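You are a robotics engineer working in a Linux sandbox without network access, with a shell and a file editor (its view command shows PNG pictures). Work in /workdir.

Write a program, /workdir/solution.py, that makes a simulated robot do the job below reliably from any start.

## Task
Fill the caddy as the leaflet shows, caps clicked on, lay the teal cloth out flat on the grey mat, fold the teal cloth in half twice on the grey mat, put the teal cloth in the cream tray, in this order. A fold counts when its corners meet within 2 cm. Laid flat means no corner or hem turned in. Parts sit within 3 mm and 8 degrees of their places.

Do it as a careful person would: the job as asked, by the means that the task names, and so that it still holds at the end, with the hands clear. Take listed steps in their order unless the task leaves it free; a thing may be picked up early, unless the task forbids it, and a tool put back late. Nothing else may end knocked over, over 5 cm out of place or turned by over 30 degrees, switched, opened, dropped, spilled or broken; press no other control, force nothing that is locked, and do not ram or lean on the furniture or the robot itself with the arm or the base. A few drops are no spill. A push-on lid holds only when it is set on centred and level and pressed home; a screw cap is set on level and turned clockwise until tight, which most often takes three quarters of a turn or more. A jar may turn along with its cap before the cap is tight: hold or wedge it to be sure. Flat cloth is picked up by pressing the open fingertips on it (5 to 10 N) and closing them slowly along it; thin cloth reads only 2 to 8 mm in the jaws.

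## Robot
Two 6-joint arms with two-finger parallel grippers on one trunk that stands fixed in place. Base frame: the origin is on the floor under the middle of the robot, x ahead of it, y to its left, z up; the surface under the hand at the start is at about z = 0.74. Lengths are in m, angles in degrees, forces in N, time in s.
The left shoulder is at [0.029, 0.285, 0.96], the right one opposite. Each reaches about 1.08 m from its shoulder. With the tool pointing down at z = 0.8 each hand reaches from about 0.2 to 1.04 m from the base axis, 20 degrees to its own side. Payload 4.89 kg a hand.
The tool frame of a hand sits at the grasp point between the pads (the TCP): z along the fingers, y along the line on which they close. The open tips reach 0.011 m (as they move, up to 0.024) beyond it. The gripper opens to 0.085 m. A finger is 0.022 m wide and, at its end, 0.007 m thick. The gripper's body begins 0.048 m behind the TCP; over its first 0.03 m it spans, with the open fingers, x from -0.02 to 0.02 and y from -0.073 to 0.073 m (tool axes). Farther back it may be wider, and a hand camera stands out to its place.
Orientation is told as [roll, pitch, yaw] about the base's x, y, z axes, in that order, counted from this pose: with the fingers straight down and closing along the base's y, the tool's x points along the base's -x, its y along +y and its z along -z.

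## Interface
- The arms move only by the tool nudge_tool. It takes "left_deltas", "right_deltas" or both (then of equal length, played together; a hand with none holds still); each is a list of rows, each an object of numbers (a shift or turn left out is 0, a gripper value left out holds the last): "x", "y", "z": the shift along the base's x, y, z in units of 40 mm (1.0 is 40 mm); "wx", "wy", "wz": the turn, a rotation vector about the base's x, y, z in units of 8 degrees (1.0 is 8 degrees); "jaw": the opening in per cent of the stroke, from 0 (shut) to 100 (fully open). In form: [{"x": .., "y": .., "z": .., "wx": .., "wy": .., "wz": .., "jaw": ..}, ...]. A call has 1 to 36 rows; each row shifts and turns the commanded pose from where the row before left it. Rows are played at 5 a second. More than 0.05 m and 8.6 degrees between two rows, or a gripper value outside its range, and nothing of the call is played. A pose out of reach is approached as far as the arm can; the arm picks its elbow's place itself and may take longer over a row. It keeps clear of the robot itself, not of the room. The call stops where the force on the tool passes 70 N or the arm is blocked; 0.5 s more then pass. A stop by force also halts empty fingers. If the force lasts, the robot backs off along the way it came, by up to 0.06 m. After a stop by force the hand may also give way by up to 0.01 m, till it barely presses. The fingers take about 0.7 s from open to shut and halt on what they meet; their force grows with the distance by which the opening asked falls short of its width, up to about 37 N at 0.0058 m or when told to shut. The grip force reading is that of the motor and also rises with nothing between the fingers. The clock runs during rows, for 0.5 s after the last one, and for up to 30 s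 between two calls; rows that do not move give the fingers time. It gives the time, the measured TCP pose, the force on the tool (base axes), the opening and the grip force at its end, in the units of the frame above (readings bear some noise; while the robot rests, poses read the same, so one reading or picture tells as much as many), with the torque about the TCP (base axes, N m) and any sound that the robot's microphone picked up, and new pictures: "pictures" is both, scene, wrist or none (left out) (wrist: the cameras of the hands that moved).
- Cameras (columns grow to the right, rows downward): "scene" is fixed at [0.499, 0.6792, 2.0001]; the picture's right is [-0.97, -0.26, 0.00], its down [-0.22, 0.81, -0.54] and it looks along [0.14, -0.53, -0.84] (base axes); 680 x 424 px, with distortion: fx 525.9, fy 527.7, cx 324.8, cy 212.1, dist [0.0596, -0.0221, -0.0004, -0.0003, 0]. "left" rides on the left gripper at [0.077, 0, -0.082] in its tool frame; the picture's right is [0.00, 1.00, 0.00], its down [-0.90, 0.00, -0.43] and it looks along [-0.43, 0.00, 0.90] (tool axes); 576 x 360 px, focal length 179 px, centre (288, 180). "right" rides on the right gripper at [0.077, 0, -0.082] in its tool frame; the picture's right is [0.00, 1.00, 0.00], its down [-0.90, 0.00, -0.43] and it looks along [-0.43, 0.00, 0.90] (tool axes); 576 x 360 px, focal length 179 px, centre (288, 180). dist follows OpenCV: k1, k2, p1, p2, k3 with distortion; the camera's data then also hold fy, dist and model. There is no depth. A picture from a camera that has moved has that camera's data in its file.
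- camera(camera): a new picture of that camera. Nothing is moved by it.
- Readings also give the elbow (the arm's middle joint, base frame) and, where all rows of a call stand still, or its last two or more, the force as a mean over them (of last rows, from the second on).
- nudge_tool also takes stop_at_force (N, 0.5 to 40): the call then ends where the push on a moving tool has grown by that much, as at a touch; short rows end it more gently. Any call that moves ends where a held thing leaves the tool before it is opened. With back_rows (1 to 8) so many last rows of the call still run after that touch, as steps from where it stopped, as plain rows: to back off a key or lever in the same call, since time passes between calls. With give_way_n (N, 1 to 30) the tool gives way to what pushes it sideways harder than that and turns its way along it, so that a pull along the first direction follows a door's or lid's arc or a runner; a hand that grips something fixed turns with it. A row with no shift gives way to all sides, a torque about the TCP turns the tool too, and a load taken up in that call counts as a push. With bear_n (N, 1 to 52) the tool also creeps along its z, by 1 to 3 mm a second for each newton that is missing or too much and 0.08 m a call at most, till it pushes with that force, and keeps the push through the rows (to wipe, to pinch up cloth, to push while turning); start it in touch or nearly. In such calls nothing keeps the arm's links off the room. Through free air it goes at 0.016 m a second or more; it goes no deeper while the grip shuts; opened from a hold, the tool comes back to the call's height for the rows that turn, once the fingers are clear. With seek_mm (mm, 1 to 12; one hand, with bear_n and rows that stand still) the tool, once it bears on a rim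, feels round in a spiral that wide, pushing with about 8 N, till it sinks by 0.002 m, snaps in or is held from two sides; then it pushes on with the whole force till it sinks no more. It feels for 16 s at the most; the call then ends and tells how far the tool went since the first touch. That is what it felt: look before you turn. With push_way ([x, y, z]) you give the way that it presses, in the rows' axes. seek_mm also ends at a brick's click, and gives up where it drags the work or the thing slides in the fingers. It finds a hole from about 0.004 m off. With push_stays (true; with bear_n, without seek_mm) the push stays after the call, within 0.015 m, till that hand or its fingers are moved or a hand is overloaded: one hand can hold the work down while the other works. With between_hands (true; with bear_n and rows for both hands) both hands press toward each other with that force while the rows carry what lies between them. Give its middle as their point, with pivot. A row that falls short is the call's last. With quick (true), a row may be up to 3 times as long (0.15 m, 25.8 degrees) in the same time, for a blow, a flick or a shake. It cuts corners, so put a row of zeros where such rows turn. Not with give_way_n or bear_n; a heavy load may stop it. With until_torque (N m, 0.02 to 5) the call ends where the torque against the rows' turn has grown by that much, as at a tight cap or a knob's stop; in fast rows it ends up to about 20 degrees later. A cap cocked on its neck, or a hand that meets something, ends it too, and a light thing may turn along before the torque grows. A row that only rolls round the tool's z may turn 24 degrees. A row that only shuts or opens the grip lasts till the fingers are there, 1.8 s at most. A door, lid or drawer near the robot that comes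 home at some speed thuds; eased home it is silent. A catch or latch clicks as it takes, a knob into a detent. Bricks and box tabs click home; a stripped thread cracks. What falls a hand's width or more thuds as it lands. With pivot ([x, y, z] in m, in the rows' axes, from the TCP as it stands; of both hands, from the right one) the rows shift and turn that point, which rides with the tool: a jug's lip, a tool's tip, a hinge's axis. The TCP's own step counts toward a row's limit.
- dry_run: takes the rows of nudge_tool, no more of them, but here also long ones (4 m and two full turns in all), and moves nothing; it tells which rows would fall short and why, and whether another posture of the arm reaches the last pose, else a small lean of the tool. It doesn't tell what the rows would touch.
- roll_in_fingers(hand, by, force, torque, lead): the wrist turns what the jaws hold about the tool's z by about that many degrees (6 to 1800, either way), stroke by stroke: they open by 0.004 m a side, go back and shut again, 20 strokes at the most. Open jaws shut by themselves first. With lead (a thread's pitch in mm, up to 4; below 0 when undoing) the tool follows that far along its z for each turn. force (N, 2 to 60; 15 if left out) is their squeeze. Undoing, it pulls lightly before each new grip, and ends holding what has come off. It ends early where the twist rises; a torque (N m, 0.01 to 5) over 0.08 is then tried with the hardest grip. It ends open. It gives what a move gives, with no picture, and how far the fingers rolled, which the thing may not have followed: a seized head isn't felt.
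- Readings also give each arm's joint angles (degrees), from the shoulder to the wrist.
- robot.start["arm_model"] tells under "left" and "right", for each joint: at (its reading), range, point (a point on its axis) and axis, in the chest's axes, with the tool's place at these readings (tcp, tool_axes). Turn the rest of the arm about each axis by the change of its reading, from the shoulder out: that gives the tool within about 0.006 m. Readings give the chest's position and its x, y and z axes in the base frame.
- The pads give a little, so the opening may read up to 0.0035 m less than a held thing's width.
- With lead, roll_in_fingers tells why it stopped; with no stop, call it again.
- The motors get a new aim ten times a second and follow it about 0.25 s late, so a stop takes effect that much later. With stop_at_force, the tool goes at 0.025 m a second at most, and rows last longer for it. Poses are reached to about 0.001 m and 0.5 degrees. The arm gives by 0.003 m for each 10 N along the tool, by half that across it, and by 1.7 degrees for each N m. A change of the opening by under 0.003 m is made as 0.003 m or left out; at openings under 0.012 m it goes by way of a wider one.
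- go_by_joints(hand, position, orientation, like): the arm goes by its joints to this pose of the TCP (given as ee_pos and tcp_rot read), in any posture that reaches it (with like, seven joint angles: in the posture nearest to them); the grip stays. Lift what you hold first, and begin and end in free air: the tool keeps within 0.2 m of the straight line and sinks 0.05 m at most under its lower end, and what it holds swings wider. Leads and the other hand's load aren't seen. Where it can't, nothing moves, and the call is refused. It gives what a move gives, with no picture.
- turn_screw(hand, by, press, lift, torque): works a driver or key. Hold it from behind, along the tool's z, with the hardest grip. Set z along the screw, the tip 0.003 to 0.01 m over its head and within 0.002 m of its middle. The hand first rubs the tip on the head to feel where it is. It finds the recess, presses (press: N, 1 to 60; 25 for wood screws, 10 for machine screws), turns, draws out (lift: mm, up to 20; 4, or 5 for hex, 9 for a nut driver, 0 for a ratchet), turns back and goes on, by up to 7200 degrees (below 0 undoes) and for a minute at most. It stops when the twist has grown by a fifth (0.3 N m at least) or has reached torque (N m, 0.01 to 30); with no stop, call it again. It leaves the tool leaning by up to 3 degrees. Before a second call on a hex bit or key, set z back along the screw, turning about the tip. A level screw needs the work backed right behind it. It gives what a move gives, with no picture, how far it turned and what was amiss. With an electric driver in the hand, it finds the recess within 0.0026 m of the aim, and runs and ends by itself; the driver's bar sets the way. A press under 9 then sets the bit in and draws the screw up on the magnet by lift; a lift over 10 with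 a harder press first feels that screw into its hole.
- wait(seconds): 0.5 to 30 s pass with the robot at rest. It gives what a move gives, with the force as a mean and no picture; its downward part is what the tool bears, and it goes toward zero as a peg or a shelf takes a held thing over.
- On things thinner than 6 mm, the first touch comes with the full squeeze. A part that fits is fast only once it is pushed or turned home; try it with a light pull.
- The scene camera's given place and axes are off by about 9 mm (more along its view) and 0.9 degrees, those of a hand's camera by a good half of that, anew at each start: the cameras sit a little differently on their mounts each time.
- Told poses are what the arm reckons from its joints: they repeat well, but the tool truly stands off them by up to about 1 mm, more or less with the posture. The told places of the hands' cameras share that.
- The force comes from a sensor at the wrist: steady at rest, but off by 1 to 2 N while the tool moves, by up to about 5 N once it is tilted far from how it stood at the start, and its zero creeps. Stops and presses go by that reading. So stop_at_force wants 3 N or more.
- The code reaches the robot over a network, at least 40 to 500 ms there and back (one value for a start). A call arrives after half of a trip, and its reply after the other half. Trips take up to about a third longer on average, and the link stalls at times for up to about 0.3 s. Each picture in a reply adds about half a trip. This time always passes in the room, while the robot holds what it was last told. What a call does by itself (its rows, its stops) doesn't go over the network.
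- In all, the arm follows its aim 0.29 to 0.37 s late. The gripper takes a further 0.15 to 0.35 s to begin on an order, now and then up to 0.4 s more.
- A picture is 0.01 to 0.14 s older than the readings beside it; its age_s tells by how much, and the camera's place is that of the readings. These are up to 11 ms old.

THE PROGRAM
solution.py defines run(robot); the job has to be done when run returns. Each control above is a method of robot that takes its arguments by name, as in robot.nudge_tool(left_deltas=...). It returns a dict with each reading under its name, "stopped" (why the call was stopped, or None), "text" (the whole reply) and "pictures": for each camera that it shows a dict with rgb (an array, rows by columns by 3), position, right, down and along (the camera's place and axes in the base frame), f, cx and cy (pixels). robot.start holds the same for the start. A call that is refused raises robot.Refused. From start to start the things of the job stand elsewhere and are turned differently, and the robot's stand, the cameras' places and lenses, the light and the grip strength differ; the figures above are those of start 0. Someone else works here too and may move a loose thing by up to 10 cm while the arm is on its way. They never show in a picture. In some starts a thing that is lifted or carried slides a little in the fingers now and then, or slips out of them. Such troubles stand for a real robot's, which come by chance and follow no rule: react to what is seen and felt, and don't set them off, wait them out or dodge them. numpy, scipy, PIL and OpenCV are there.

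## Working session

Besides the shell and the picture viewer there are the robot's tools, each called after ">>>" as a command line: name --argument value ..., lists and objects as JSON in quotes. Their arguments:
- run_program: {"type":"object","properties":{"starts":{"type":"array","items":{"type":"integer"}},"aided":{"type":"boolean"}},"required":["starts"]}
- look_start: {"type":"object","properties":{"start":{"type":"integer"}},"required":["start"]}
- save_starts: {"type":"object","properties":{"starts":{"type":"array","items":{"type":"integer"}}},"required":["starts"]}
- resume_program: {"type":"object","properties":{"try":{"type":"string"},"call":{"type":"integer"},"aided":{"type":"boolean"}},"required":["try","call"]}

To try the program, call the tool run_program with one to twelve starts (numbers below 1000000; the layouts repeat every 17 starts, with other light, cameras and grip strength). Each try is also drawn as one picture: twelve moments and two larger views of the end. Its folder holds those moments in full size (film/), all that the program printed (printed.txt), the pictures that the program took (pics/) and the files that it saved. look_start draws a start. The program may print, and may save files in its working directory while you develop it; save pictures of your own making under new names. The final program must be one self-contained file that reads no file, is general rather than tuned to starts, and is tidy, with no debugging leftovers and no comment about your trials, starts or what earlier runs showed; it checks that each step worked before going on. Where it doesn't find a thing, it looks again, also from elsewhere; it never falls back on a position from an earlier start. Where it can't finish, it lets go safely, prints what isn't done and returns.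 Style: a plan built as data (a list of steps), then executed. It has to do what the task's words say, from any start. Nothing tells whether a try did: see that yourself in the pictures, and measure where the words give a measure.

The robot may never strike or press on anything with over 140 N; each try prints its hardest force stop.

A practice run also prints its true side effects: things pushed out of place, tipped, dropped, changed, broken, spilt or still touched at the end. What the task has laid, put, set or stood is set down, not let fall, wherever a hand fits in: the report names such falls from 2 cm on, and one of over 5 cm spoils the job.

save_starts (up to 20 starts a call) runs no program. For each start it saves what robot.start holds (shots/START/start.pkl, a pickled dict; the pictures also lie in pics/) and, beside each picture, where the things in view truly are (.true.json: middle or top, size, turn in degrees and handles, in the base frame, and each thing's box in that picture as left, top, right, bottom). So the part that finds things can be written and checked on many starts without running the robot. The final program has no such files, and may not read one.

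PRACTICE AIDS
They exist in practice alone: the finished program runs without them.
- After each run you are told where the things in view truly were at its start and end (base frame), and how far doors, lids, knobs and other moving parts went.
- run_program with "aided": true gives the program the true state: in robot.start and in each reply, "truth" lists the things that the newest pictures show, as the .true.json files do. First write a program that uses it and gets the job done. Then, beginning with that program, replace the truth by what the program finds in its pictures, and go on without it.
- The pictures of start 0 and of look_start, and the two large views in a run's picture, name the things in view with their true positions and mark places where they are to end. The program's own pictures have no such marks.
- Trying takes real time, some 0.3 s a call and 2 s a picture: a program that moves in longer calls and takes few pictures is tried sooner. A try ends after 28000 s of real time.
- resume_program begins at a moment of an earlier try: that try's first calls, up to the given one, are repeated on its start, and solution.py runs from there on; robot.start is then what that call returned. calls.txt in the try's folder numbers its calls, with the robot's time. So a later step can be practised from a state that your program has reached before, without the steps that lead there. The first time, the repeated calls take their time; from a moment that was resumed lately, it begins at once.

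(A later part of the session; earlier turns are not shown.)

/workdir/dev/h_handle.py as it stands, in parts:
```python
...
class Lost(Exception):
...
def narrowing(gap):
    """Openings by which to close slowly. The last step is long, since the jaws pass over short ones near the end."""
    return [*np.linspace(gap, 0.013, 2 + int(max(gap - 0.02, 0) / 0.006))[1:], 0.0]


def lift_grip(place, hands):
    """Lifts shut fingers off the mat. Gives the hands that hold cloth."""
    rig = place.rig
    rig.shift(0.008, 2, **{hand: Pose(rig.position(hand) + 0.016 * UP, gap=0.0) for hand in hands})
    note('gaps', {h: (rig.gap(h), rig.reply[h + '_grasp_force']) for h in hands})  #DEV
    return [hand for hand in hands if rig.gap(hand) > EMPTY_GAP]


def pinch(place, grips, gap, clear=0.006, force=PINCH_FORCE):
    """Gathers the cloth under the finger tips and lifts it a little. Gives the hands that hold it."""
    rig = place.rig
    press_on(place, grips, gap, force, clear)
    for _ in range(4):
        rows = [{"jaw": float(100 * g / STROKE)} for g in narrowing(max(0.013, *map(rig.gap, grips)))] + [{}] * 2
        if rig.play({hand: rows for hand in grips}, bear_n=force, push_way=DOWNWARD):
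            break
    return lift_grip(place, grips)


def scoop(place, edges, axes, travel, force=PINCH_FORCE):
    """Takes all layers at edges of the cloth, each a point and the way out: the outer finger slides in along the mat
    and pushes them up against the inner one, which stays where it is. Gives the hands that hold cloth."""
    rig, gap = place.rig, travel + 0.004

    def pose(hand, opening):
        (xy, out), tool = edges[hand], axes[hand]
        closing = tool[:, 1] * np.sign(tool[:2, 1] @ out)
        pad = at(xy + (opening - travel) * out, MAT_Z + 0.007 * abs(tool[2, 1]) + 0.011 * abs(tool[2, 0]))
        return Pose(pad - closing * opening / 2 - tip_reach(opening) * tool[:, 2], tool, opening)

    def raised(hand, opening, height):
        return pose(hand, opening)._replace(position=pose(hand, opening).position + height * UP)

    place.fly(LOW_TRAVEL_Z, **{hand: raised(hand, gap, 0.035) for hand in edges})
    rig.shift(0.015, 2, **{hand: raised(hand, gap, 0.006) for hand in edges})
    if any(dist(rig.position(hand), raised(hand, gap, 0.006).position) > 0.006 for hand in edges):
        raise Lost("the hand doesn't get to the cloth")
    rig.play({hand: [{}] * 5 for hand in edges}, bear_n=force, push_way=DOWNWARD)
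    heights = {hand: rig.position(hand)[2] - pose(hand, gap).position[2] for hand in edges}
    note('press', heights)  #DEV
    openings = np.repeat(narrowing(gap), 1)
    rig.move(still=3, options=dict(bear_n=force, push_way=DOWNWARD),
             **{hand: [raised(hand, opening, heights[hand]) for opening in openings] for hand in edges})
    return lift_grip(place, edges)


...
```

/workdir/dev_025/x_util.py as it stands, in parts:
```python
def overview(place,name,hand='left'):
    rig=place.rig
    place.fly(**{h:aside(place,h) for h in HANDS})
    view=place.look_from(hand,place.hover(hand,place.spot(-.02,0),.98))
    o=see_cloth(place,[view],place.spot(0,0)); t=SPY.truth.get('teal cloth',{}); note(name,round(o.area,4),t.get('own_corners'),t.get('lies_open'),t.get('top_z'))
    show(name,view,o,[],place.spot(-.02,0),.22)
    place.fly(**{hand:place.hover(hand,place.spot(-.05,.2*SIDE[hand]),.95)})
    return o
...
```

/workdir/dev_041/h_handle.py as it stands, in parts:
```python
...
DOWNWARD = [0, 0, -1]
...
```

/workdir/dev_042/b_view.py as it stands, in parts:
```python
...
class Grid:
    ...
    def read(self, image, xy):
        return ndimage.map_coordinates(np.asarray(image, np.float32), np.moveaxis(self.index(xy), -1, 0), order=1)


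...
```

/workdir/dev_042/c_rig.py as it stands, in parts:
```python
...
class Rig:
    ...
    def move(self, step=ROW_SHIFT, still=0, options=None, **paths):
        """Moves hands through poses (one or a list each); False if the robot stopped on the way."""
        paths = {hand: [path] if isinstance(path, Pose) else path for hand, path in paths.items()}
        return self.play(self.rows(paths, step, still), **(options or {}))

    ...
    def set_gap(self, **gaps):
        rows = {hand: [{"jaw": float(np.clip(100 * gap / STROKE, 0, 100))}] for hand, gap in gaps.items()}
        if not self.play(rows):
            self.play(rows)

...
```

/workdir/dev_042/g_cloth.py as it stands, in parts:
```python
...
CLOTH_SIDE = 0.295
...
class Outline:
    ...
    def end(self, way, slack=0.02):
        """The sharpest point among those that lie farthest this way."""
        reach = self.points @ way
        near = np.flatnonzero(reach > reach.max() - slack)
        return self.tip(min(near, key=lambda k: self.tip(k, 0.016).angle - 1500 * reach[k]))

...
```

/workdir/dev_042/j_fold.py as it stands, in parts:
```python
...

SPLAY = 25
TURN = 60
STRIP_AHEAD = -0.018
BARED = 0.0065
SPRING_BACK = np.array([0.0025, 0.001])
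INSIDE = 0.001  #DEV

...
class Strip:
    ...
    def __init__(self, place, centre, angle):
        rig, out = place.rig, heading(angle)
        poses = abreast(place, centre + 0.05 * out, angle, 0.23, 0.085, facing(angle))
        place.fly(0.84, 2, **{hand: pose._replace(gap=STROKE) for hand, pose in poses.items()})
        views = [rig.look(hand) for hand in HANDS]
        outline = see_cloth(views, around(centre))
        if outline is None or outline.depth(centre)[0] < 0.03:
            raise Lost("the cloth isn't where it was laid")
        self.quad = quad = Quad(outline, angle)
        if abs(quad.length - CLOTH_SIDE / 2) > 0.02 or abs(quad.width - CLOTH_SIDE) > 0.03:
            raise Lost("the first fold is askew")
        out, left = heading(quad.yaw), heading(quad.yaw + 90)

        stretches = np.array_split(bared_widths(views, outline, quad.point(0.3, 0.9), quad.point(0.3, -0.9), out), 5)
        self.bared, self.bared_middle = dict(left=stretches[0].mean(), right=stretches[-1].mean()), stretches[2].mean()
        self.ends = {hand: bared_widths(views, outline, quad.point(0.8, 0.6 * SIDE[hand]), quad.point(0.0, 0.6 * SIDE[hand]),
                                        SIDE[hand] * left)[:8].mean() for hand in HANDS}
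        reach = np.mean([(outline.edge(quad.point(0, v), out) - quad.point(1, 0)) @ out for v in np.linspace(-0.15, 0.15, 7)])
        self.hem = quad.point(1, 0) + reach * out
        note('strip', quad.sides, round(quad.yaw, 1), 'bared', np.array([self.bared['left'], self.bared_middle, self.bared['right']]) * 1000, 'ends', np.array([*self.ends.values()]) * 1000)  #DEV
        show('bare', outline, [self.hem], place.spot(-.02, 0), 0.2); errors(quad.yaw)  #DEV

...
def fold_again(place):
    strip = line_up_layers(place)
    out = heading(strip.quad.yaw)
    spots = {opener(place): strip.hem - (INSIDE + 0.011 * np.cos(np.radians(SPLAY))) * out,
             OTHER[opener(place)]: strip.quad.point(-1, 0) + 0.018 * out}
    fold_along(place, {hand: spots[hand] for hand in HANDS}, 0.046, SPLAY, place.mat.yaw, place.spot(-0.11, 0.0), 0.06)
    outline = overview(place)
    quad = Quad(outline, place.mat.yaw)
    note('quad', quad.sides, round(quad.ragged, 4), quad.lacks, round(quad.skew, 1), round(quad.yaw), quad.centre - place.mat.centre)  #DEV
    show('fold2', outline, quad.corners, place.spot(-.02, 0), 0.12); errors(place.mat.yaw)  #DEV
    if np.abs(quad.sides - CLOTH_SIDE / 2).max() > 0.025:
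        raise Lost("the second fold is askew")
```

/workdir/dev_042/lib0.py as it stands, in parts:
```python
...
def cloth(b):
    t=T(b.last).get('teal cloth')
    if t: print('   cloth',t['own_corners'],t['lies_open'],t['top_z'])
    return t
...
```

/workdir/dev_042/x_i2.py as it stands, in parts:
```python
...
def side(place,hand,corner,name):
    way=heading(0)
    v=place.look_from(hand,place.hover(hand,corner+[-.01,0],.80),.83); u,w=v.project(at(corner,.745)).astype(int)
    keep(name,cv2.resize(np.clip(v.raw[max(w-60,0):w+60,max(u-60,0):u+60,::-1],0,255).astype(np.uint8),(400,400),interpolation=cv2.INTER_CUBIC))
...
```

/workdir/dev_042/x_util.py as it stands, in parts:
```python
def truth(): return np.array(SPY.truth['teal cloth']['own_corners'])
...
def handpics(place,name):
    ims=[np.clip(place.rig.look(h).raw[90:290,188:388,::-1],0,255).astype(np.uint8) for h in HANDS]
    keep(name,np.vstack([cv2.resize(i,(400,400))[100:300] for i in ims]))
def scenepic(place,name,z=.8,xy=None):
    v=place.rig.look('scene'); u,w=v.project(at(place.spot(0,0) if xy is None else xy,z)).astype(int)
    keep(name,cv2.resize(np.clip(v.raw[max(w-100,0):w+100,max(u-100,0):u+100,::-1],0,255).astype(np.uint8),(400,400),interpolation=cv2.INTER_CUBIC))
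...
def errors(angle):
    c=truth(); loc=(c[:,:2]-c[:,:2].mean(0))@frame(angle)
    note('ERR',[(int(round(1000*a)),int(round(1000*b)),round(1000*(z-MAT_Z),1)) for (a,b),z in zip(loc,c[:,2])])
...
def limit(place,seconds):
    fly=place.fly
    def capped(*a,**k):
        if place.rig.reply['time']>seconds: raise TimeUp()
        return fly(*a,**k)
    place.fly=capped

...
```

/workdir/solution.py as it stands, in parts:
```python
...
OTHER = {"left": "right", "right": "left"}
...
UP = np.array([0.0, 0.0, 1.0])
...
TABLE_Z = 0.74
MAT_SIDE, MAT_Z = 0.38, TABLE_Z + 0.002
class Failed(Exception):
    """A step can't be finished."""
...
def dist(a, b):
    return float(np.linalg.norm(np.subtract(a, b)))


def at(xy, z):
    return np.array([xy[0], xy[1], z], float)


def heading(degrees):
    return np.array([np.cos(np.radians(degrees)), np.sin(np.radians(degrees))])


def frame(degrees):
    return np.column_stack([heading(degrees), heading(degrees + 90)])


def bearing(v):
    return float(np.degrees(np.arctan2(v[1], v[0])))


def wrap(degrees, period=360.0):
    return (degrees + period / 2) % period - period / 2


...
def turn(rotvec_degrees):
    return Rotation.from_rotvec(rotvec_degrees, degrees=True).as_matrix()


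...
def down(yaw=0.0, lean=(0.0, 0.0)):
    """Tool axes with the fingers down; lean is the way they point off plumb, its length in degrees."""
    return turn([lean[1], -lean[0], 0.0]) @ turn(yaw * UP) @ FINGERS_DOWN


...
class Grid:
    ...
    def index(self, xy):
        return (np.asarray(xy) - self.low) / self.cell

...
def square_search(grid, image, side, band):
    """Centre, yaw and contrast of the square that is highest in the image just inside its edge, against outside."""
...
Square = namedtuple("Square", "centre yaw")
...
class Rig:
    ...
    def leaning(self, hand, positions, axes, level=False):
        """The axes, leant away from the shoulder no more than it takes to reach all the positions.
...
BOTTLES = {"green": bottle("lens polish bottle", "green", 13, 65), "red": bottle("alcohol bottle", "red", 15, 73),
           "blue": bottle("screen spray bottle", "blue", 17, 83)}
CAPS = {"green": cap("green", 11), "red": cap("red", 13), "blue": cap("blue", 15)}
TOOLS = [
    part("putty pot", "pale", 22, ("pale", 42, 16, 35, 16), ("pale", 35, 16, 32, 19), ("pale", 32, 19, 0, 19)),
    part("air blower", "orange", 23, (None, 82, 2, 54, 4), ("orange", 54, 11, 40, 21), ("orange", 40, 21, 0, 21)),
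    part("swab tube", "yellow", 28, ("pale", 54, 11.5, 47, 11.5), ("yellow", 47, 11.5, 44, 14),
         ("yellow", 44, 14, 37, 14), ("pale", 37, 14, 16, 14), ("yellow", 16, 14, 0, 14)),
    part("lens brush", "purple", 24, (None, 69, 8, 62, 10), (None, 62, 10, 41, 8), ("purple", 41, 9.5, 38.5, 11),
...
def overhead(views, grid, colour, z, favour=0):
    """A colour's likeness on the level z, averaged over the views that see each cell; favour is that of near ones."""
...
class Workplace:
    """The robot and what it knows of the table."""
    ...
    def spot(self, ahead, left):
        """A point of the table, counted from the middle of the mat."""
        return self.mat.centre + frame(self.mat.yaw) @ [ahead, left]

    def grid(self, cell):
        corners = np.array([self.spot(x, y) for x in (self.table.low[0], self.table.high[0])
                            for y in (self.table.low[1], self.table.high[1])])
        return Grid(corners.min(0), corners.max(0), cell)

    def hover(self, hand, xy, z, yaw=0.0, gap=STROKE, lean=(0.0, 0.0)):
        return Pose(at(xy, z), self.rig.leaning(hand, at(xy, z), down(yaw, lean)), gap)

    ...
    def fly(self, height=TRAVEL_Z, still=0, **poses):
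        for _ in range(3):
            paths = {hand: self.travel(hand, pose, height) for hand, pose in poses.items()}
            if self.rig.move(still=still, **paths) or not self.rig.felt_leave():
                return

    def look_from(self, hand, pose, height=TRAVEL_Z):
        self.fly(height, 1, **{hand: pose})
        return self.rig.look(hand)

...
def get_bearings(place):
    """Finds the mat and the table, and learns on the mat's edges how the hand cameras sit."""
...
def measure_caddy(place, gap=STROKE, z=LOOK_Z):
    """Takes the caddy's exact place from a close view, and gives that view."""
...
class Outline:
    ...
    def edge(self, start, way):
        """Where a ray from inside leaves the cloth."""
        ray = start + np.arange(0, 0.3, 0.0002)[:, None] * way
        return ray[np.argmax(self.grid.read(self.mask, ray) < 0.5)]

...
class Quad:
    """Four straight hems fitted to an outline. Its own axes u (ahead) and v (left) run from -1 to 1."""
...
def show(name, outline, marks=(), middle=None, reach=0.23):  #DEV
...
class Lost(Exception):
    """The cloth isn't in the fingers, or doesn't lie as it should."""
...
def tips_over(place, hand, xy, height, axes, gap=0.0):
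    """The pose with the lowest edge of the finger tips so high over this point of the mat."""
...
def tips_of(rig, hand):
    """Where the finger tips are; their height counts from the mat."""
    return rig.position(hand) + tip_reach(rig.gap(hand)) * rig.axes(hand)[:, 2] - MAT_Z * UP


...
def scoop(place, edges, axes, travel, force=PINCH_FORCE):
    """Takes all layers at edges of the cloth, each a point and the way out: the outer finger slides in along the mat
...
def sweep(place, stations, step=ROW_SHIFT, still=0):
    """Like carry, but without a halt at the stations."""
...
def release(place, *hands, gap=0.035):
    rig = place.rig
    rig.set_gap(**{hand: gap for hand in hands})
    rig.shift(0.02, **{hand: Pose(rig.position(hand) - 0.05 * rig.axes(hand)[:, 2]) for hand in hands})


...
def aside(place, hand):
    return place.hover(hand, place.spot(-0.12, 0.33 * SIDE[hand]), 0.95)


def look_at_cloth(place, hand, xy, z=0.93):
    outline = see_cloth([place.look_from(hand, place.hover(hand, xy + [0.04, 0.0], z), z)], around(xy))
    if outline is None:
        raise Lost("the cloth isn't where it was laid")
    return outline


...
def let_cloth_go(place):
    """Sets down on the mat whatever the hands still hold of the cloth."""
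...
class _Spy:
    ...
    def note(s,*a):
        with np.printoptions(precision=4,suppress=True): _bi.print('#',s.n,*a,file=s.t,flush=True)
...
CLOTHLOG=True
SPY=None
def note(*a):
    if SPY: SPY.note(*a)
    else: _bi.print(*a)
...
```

```bash
cd /workdir && python3 - <<'EOF'
p='dev/h_handle.py'; s=open(p).read()
s=s.replace('''    """Openings by which to close slowly. The last step is long, since the jaws pass over short ones near the end."""
    return [*np.linspace(gap, 0.013, 2 + int(max(gap - 0.02, 0) / 0.006))[1:], 0.0]
''','''    """Openings by which to close slowly, as far as the jaws follow short steps."""
    return np.linspace(gap, 0.013, 2 + int(max(gap - 0.02, 0) / 0.006))[1:]
''')
s=s.replace('''    """Lifts shut fingers off the mat. Gives the hands that hold cloth."""
    rig = place.rig
''','''    """Shuts the fingers and lifts them off the mat. Gives the hands that hold cloth."""
    rig = place.rig
    rig.set_gap(**{hand: 0.0 for hand in hands})
''')
s=s.replace("for g in narrowing(max(0.013, *map(rig.gap, grips)))] + [{}] * 2","for g in narrowing(max(0.013, *map(rig.gap, grips)))]")
s=s.replace('''    openings = np.repeat(narrowing(gap), 1)
    rig.move(still=3, options=dict(bear_n=force, push_way=DOWNWARD),
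             **{hand: [raised(hand, opening, heights[hand]) for opening in openings] for hand in edges})
''','''    rig.move(options=dict(bear_n=force, push_way=DOWNWARD),
             **{hand: [raised(hand, opening, heights[hand]) for opening in narrowing(gap)] for hand in edges})
''')
open(p,'w').write(s)

p='dev/j_fold.py'; s=open(p).read()
s=s.replace("SPLAY = 25","SPLAY = 30").replace("BARED = 0.0065","BARED = 0.0085").replace("INSIDE = 0.001  #DEV","INSIDE = 0.003")
s=s.replace("        if abs(quad.length - CLOTH_SIDE / 2) > 0.02 or","        if not -0.005 < quad.length - CLOTH_SIDE / 2 < 0.02 or")
open(p,'w').write(s)
EOF
grep -h "strip" runs/0[34]*/log.txt | grep '^#' | cut -c1-150 | tail -25; grep -h -A3 "tray" runs/03*/log.txt | grep '^#' | cut -c1-260 | tail; ls runs | tail -40 | tr '\n' ' '
```

```text
# 56 strip [0.1599 0.2966 0.0989 0.295 ] 60.1 bared [7.   2.25 7.  ] ends [2.   2.75]
# 64 strip [0.1607 0.2962 0.1003 0.2952] 59.9 bared [8.   2.75 7.75] ends [2.   2.75]
# 72 strip [0.1604 0.2971 0.1003 0.295 ] 60.0 bared [7.75 2.5  7.75] ends [2. 2.]
# 24 strip [0.1504 0.2948 0.1528 0.2996] 59.0 bared [0.75 0.   1.  ] ends [0. 6.]
# 33 strip [0.1479 0.2992 0.1492 0.2979] 59.3 bared [3.25 2.75 5.75] ends [8.   0.75]
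# 41 strip [0.1491 0.2953 0.1506 0.3009] 59.0 bared [3.75 2.5  3.25] ends [0.75 7.25]
# 49 strip [0.1497 0.3017 0.1474 0.2949] 60.1 bared [3.25 2.5  3.25] ends [5. 0.]
# 59 strip [0.15   0.3004 0.1486 0.2934] 60.1 bared [3.25 2.25 4.5 ] ends [5.75 2.  ]
# 69 strip [0.151  0.2994 0.1492 0.2928] 60.2 bared [3.5  2.75 8.  ] ends [8.5 3. ]
# 79 strip [0.1519 0.2992 0.1511 0.2918] 60.2 bared [ 4.25  2.75 10.25] ends [8.5  3.75]
# 89 strip [0.152  0.299  0.1539 0.2918] 60.1 bared [ 6.75  3.5  12.5 ] ends [10.75  5.5 ]
# 99 strip [0.1531 0.299  0.1556 0.2922] 60.1 bared [ 6.25  2.25 15.  ] ends [11.5   7.25]
# 24 strip [0.1432 0.2898 0.1507 0.2971] 59.9 bared [2.5185 3.0577 3.5   ] ends [2.    2.125]
# 34 strip [0.1409 0.2898 0.146  0.2964] 60.0 bared [2.0556 3.3462 3.5   ] ends [0.     2.5625]
# 44 strip [0.1411 0.2902 0.145  0.2953] 59.7 bared [2.1111 3.1346 3.5   ] ends [2.5    2.3125]
# 54 strip [0.1398 0.2902 0.1445 0.2956] 59.6 bared [2.1852 2.7885 3.5   ] ends [0.9375 0.625 ]
# 64 strip [0.1395 0.2911 0.1444 0.2944] 59.4 bared [1.7222 3.5    3.5   ] ends [1.9375 2.5625]
# 74 strip [0.1382 0.2918 0.1446 0.2941] 59.5 bared [2.4259 2.8654 3.5   ] ends [2.3125 1.3125]
# 84 strip [0.1394 0.291  0.1437 0.2947] 59.4 bared [2.037  2.9038 3.5   ] ends [2. 1.]
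# 94 strip [0.1401 0.2912 0.1437 0.2944] 59.5 bared [2.3889 2.6346 3.4231] ends [0.     0.9375]
# 104 strip [0.1397 0.2911 0.1434 0.2945] 59.5 bared [2.6667 2.8654 3.5   ] ends [0.     1.3125]
# 23 strip [0.1483 0.2945 0.1488 0.2966] 60.1 bared [0.7037 0.     1.7692] ends [1.125 3.5  ]
# 31 strip [0.1493 0.2934 0.1492 0.2965] 60.0 bared [4.7407 2.8269 3.5962] ends [4.     2.3125]
# 41 strip [0.1489 0.2928 0.1496 0.2961] 60.2 bared [5.     4.0769 4.5577] ends [4.    3.875]
# 51 strip [0.1487 0.294  0.1501 0.2962] 60.2 bared [5.  5.5 4.5] ends [3.9375 3.4375]
# 41 TRUE tray 0.0224 0.25 [13, 13, 11, 8, 11, 19] [ 3 12 14  4] 0.768
# 41 ERR [(0, -1, np.float64(3.0)), (-3, -10, np.float64(12.0)), (-1, 3, np.float64(14.0)), (3, 7, np.float64(4.0))]
# 262 Traceback (most recent call last):
# 358 tray Square(centre=array([0.8773, 0.3965]), yaw=np.float64(0.0)) 0.56435394 {'name': 'cream tray', 'centre': [0.879, 0.391, 0.751], 'size': [0.21, 0.21, 0.022], 'yaw': -88.0, 'tilt': 0, 'foot_top_z': [0.74, 0.762]}
# 365 press {'left': np.float64(0.0010729259149510062)}
# 367 gaps {'left': (0.0026, 4.1)}
# 369 ERR [(-8, 7, np.float64(10.0)), (2, -4, np.float64(1.0)), (4, -1, np.float64(1.0)), (3, -1, np.float64(16.0))]
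# 380 TRUE tray 0.0241 0.27 [19, 5, 50, 29, 21, 47] [4 3 5 7] 0.772
# 380 ERR [(-3, 2, np.float64(4.0)), (16, -1, np.float64(3.0)), (18, 4, np.float64(5.0)), (-31, -6, np.float64(7.0))]
# 381 DONE put_in_tray 702.6
026_start8 026_start9 027_start0 028_start0 029_start0 030_start0 031_start0 032_start0 033_start0 034_start8 035_start8 036_start8 037_start1 037_start10 037_start11 037_start12 037_start13 037_start14 037_start15 037_start2 037_start4 037_start5 037_start7 037_start8 038_start0 039_start0 040_start0 041_start0 042_start17 042_start18 042_start19 042_start20 042_start21 042_start23 042_start24 042_start26 042_start28 042_start29 042_start32 042_start33 
```

```bash
cd /workdir && cat > dev/k_tray.py <<'EOF'
# ---------------------------------------------------------------- putting the cloth in the tray

TRAY_SIDE, TRAY_RIM_Z = 0.21, TABLE_Z + 0.022
TOW_LENGTH = 0.09
BEARER = "left"


def see_tray(views, grid):
    image = overhead(views, grid, "cream", (TABLE_Z + TRAY_RIM_Z) / 2)
    centre, yaw, contrast = square_search(grid, image, TRAY_SIDE, 0.015)
    see_tray.contrast = contrast  #DEV
    return Square(centre, yaw) if contrast > 0.4 else None


def find_tray(place):
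    views = []
    for ahead, left, z in ((0.06, 0.3, 0.98), (0.02, 0.45, 1.0), (-0.1, 0.36, 1.05), (0.0, 0.1, 1.05)):
        views.append(place.look_from(BEARER, place.hover(BEARER, place.spot(ahead, left), z)))
        tray = see_tray(views, place.grid(0.003))
        if tray and len(views) > 1:
            note('tray', tray, see_tray.contrast, SPY.truth.get('cream tray'))  #DEV
            return tray
    raise Failed("the cream tray is not to be seen")


def towing(start, facing_out, stops):
    """Points along a smooth way through the stops, and how a cloth that is drawn along it by its edge faces at each."""
    line = np.vstack([start] + [np.linspace(a, b, int(dist(a, b) / 0.002) + 2)[1:] for a, b in zip([start] + stops, stops)])
    line = ndimage.gaussian_filter1d(line, 10, axis=0, mode="nearest")
    tail, angles = start - TOW_LENGTH * heading(facing_out), [facing_out]
    for xy in line:
        angles.append(angles[-1] + wrap(bearing(xy - tail) - angles[-1]))
        tail = xy - TOW_LENGTH * heading(angles[-1])
    return list(zip(line, angles[1:]))[::-5][::-1]


def put_in_tray(place):
    """Takes the folded cloth by its last fold and draws it over the tray's rim, so that it never hangs open."""
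    rig, tray = place.rig, find_tray(place)

    def inside(left):
        return tray.centre + frame(tray.yaw) @ [-0.005, left]

    axes = rig.leaning(BEARER, [at(inside(left) - [0.012, 0], MAT_Z + 0.08) for left in (-0.2, 0.05)], down(tray.yaw), True)

    def tool(angle):
        return turn(at(heading(angle + 90), 0) * 2) @ turn((angle - 90 - tray.yaw) * UP) @ axes

    for more in (0.0, 0.004, 0.008):
        outline, quad = folded_twice(place)
        out = -heading(quad.yaw)
        place.fly(**{OTHER[BEARER]: aside(place, OTHER[BEARER])})
        if scoop(place, {BEARER: (outline.edge(quad.centre, out), out)}, {BEARER: tool(quad.yaw + 180)}, 0.036 + more):
            break
    else:
        raise Lost("the folded cloth can't be taken")
    handpics(place, 'pin'); errors(quad.yaw)  #DEV
    stops = [place.spot(-0.12, 0.06), place.spot(-0.06, 0.13), place.spot(0.04, 0.13), inside(-0.2), inside(0.055)]
    stations = []
    for xy, angle in towing(tips_of(rig, BEARER)[:2], quad.yaw + 180, stops):
        left = (xy - tray.centre) @ heading(tray.yaw + 90)
        height = np.interp(left, [-0.2, -0.14, -0.06, 0.05], [0.035, 0.06, 0.05, 0.014])
        stations.append({BEARER: tips_over(place, BEARER, xy, height, tool(angle))})
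    for first in range(0, len(stations), 10):
        sweep(place, stations[first:first + 10], still=1)
    release(place, BEARER, gap=0.04)

    outline = look_at_cloth(place, BEARER, tray.centre - [0.06, 0], 0.97)
    quad = Quad(outline, tray.yaw)
    note('intray', quad.sides, round(quad.ragged, 4), np.abs((outline.points - tray.centre) @ frame(tray.yaw)).max(0))  #DEV
    show('tray', outline); errors(tray.yaw - 90); scenepic(place, 'end', xy=tray.centre)  #DEV
    if np.abs((outline.points - tray.centre) @ frame(tray.yaw)).max() > TRAY_SIDE / 2 + 0.01:
        raise Lost("the cloth doesn't lie within the tray")
    if np.abs(quad.sides - CLOTH_SIDE / 2).max() > 0.03:
        raise Lost("the cloth has come unfolded")


EOF
python3 - <<'EOF'
p='/workdir/dev/j_fold.py'; s=open(p).read()
i=s.index("    outline = overview(place)\n    quad = Quad(outline, place.mat.yaw)")
s=s[:i]+'''    folded_twice(place)


def folded_twice(place):
    """The outline and the edges of the cloth, if it lies there as a square of half its side."""
    outline = overview(place)
    quad = Quad(outline, place.mat.yaw)
    note('quad', quad.sides, round(quad.ragged, 4), quad.lacks, round(quad.skew, 1), round(quad.yaw), quad.centre - place.mat.centre)  #DEV
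    show('fold2', outline, quad.corners, place.spot(-.02, 0), 0.12); errors(place.mat.yaw)  #DEV
    if np.abs(quad.sides - CLOTH_SIDE / 2).max() > 0.025:
        raise Lost("the second fold is askew")
    return outline, quad


'''
open(p,'w').write(s)
EOF
cat > dev/x_all.py <<'EOF'
def run(robot):
    global CLOTHLOG; CLOTHLOG=False
    place=Workplace(robot); rig=place.rig
    get_bearings(place)
    try:
        measure_caddy(place)
        for f,t in [(set_in_socket,t) for t in BOTTLES.values()]+[(put_cap_on,c) for c in CAPS]+[(set_in_socket,t) for t in TOOLS]:
            try: f(place,t)
            except Failed as e: note('FAILED',e); print(e)
    except Exception: note('CRASH',_tb.format_exc()); print('caddy crash')
    note('DONE caddy',rig.reply['time'])
    limit(place,rig.reply['time']+800)
    for again in range(2):
        try:
            for step in (lay_flat,fold_once,fold_again,put_in_tray):
                step(place); note('DONE',step.__name__,rig.reply['time'])
            break
        except Lost as e: note('END',repr(e)); print(e); let_cloth_go(place)
        except (TimeUp,Failed) as e: note('END',repr(e)); print(repr(e)); break
EOF
./mk.sh dev/x_util.py dev/x_all.py && python3 -c "
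import ast,builtins,sys
t=ast.parse(open('solution.py').read())
names={n.id for n in ast.walk(t) if isinstance(n,ast.Name) and isinstance(n.ctx,ast.Load)}
defs={n.id for n in ast.walk(t) if isinstance(n,ast.Name) and not isinstance(n.ctx,ast.Load)}|{n.name for n in ast.walk(t) if isinstance(n,(ast.FunctionDef,ast.ClassDef,ast.ExceptHandler))}|{a.arg for n in ast.walk(t) if isinstance(n,ast.arguments) for a in n.args+n.kwonlyargs+[x for x in (n.vararg,n.kwarg) if x]}|{(a.asname or a.name) for n in ast.walk(t) if isinstance(n,(ast.Import,ast.ImportFrom)) for a in n.names}
print('undefined',names-defs-set(dir(builtins)))
" | tee /dev/null
```

```text
undefined set()
```

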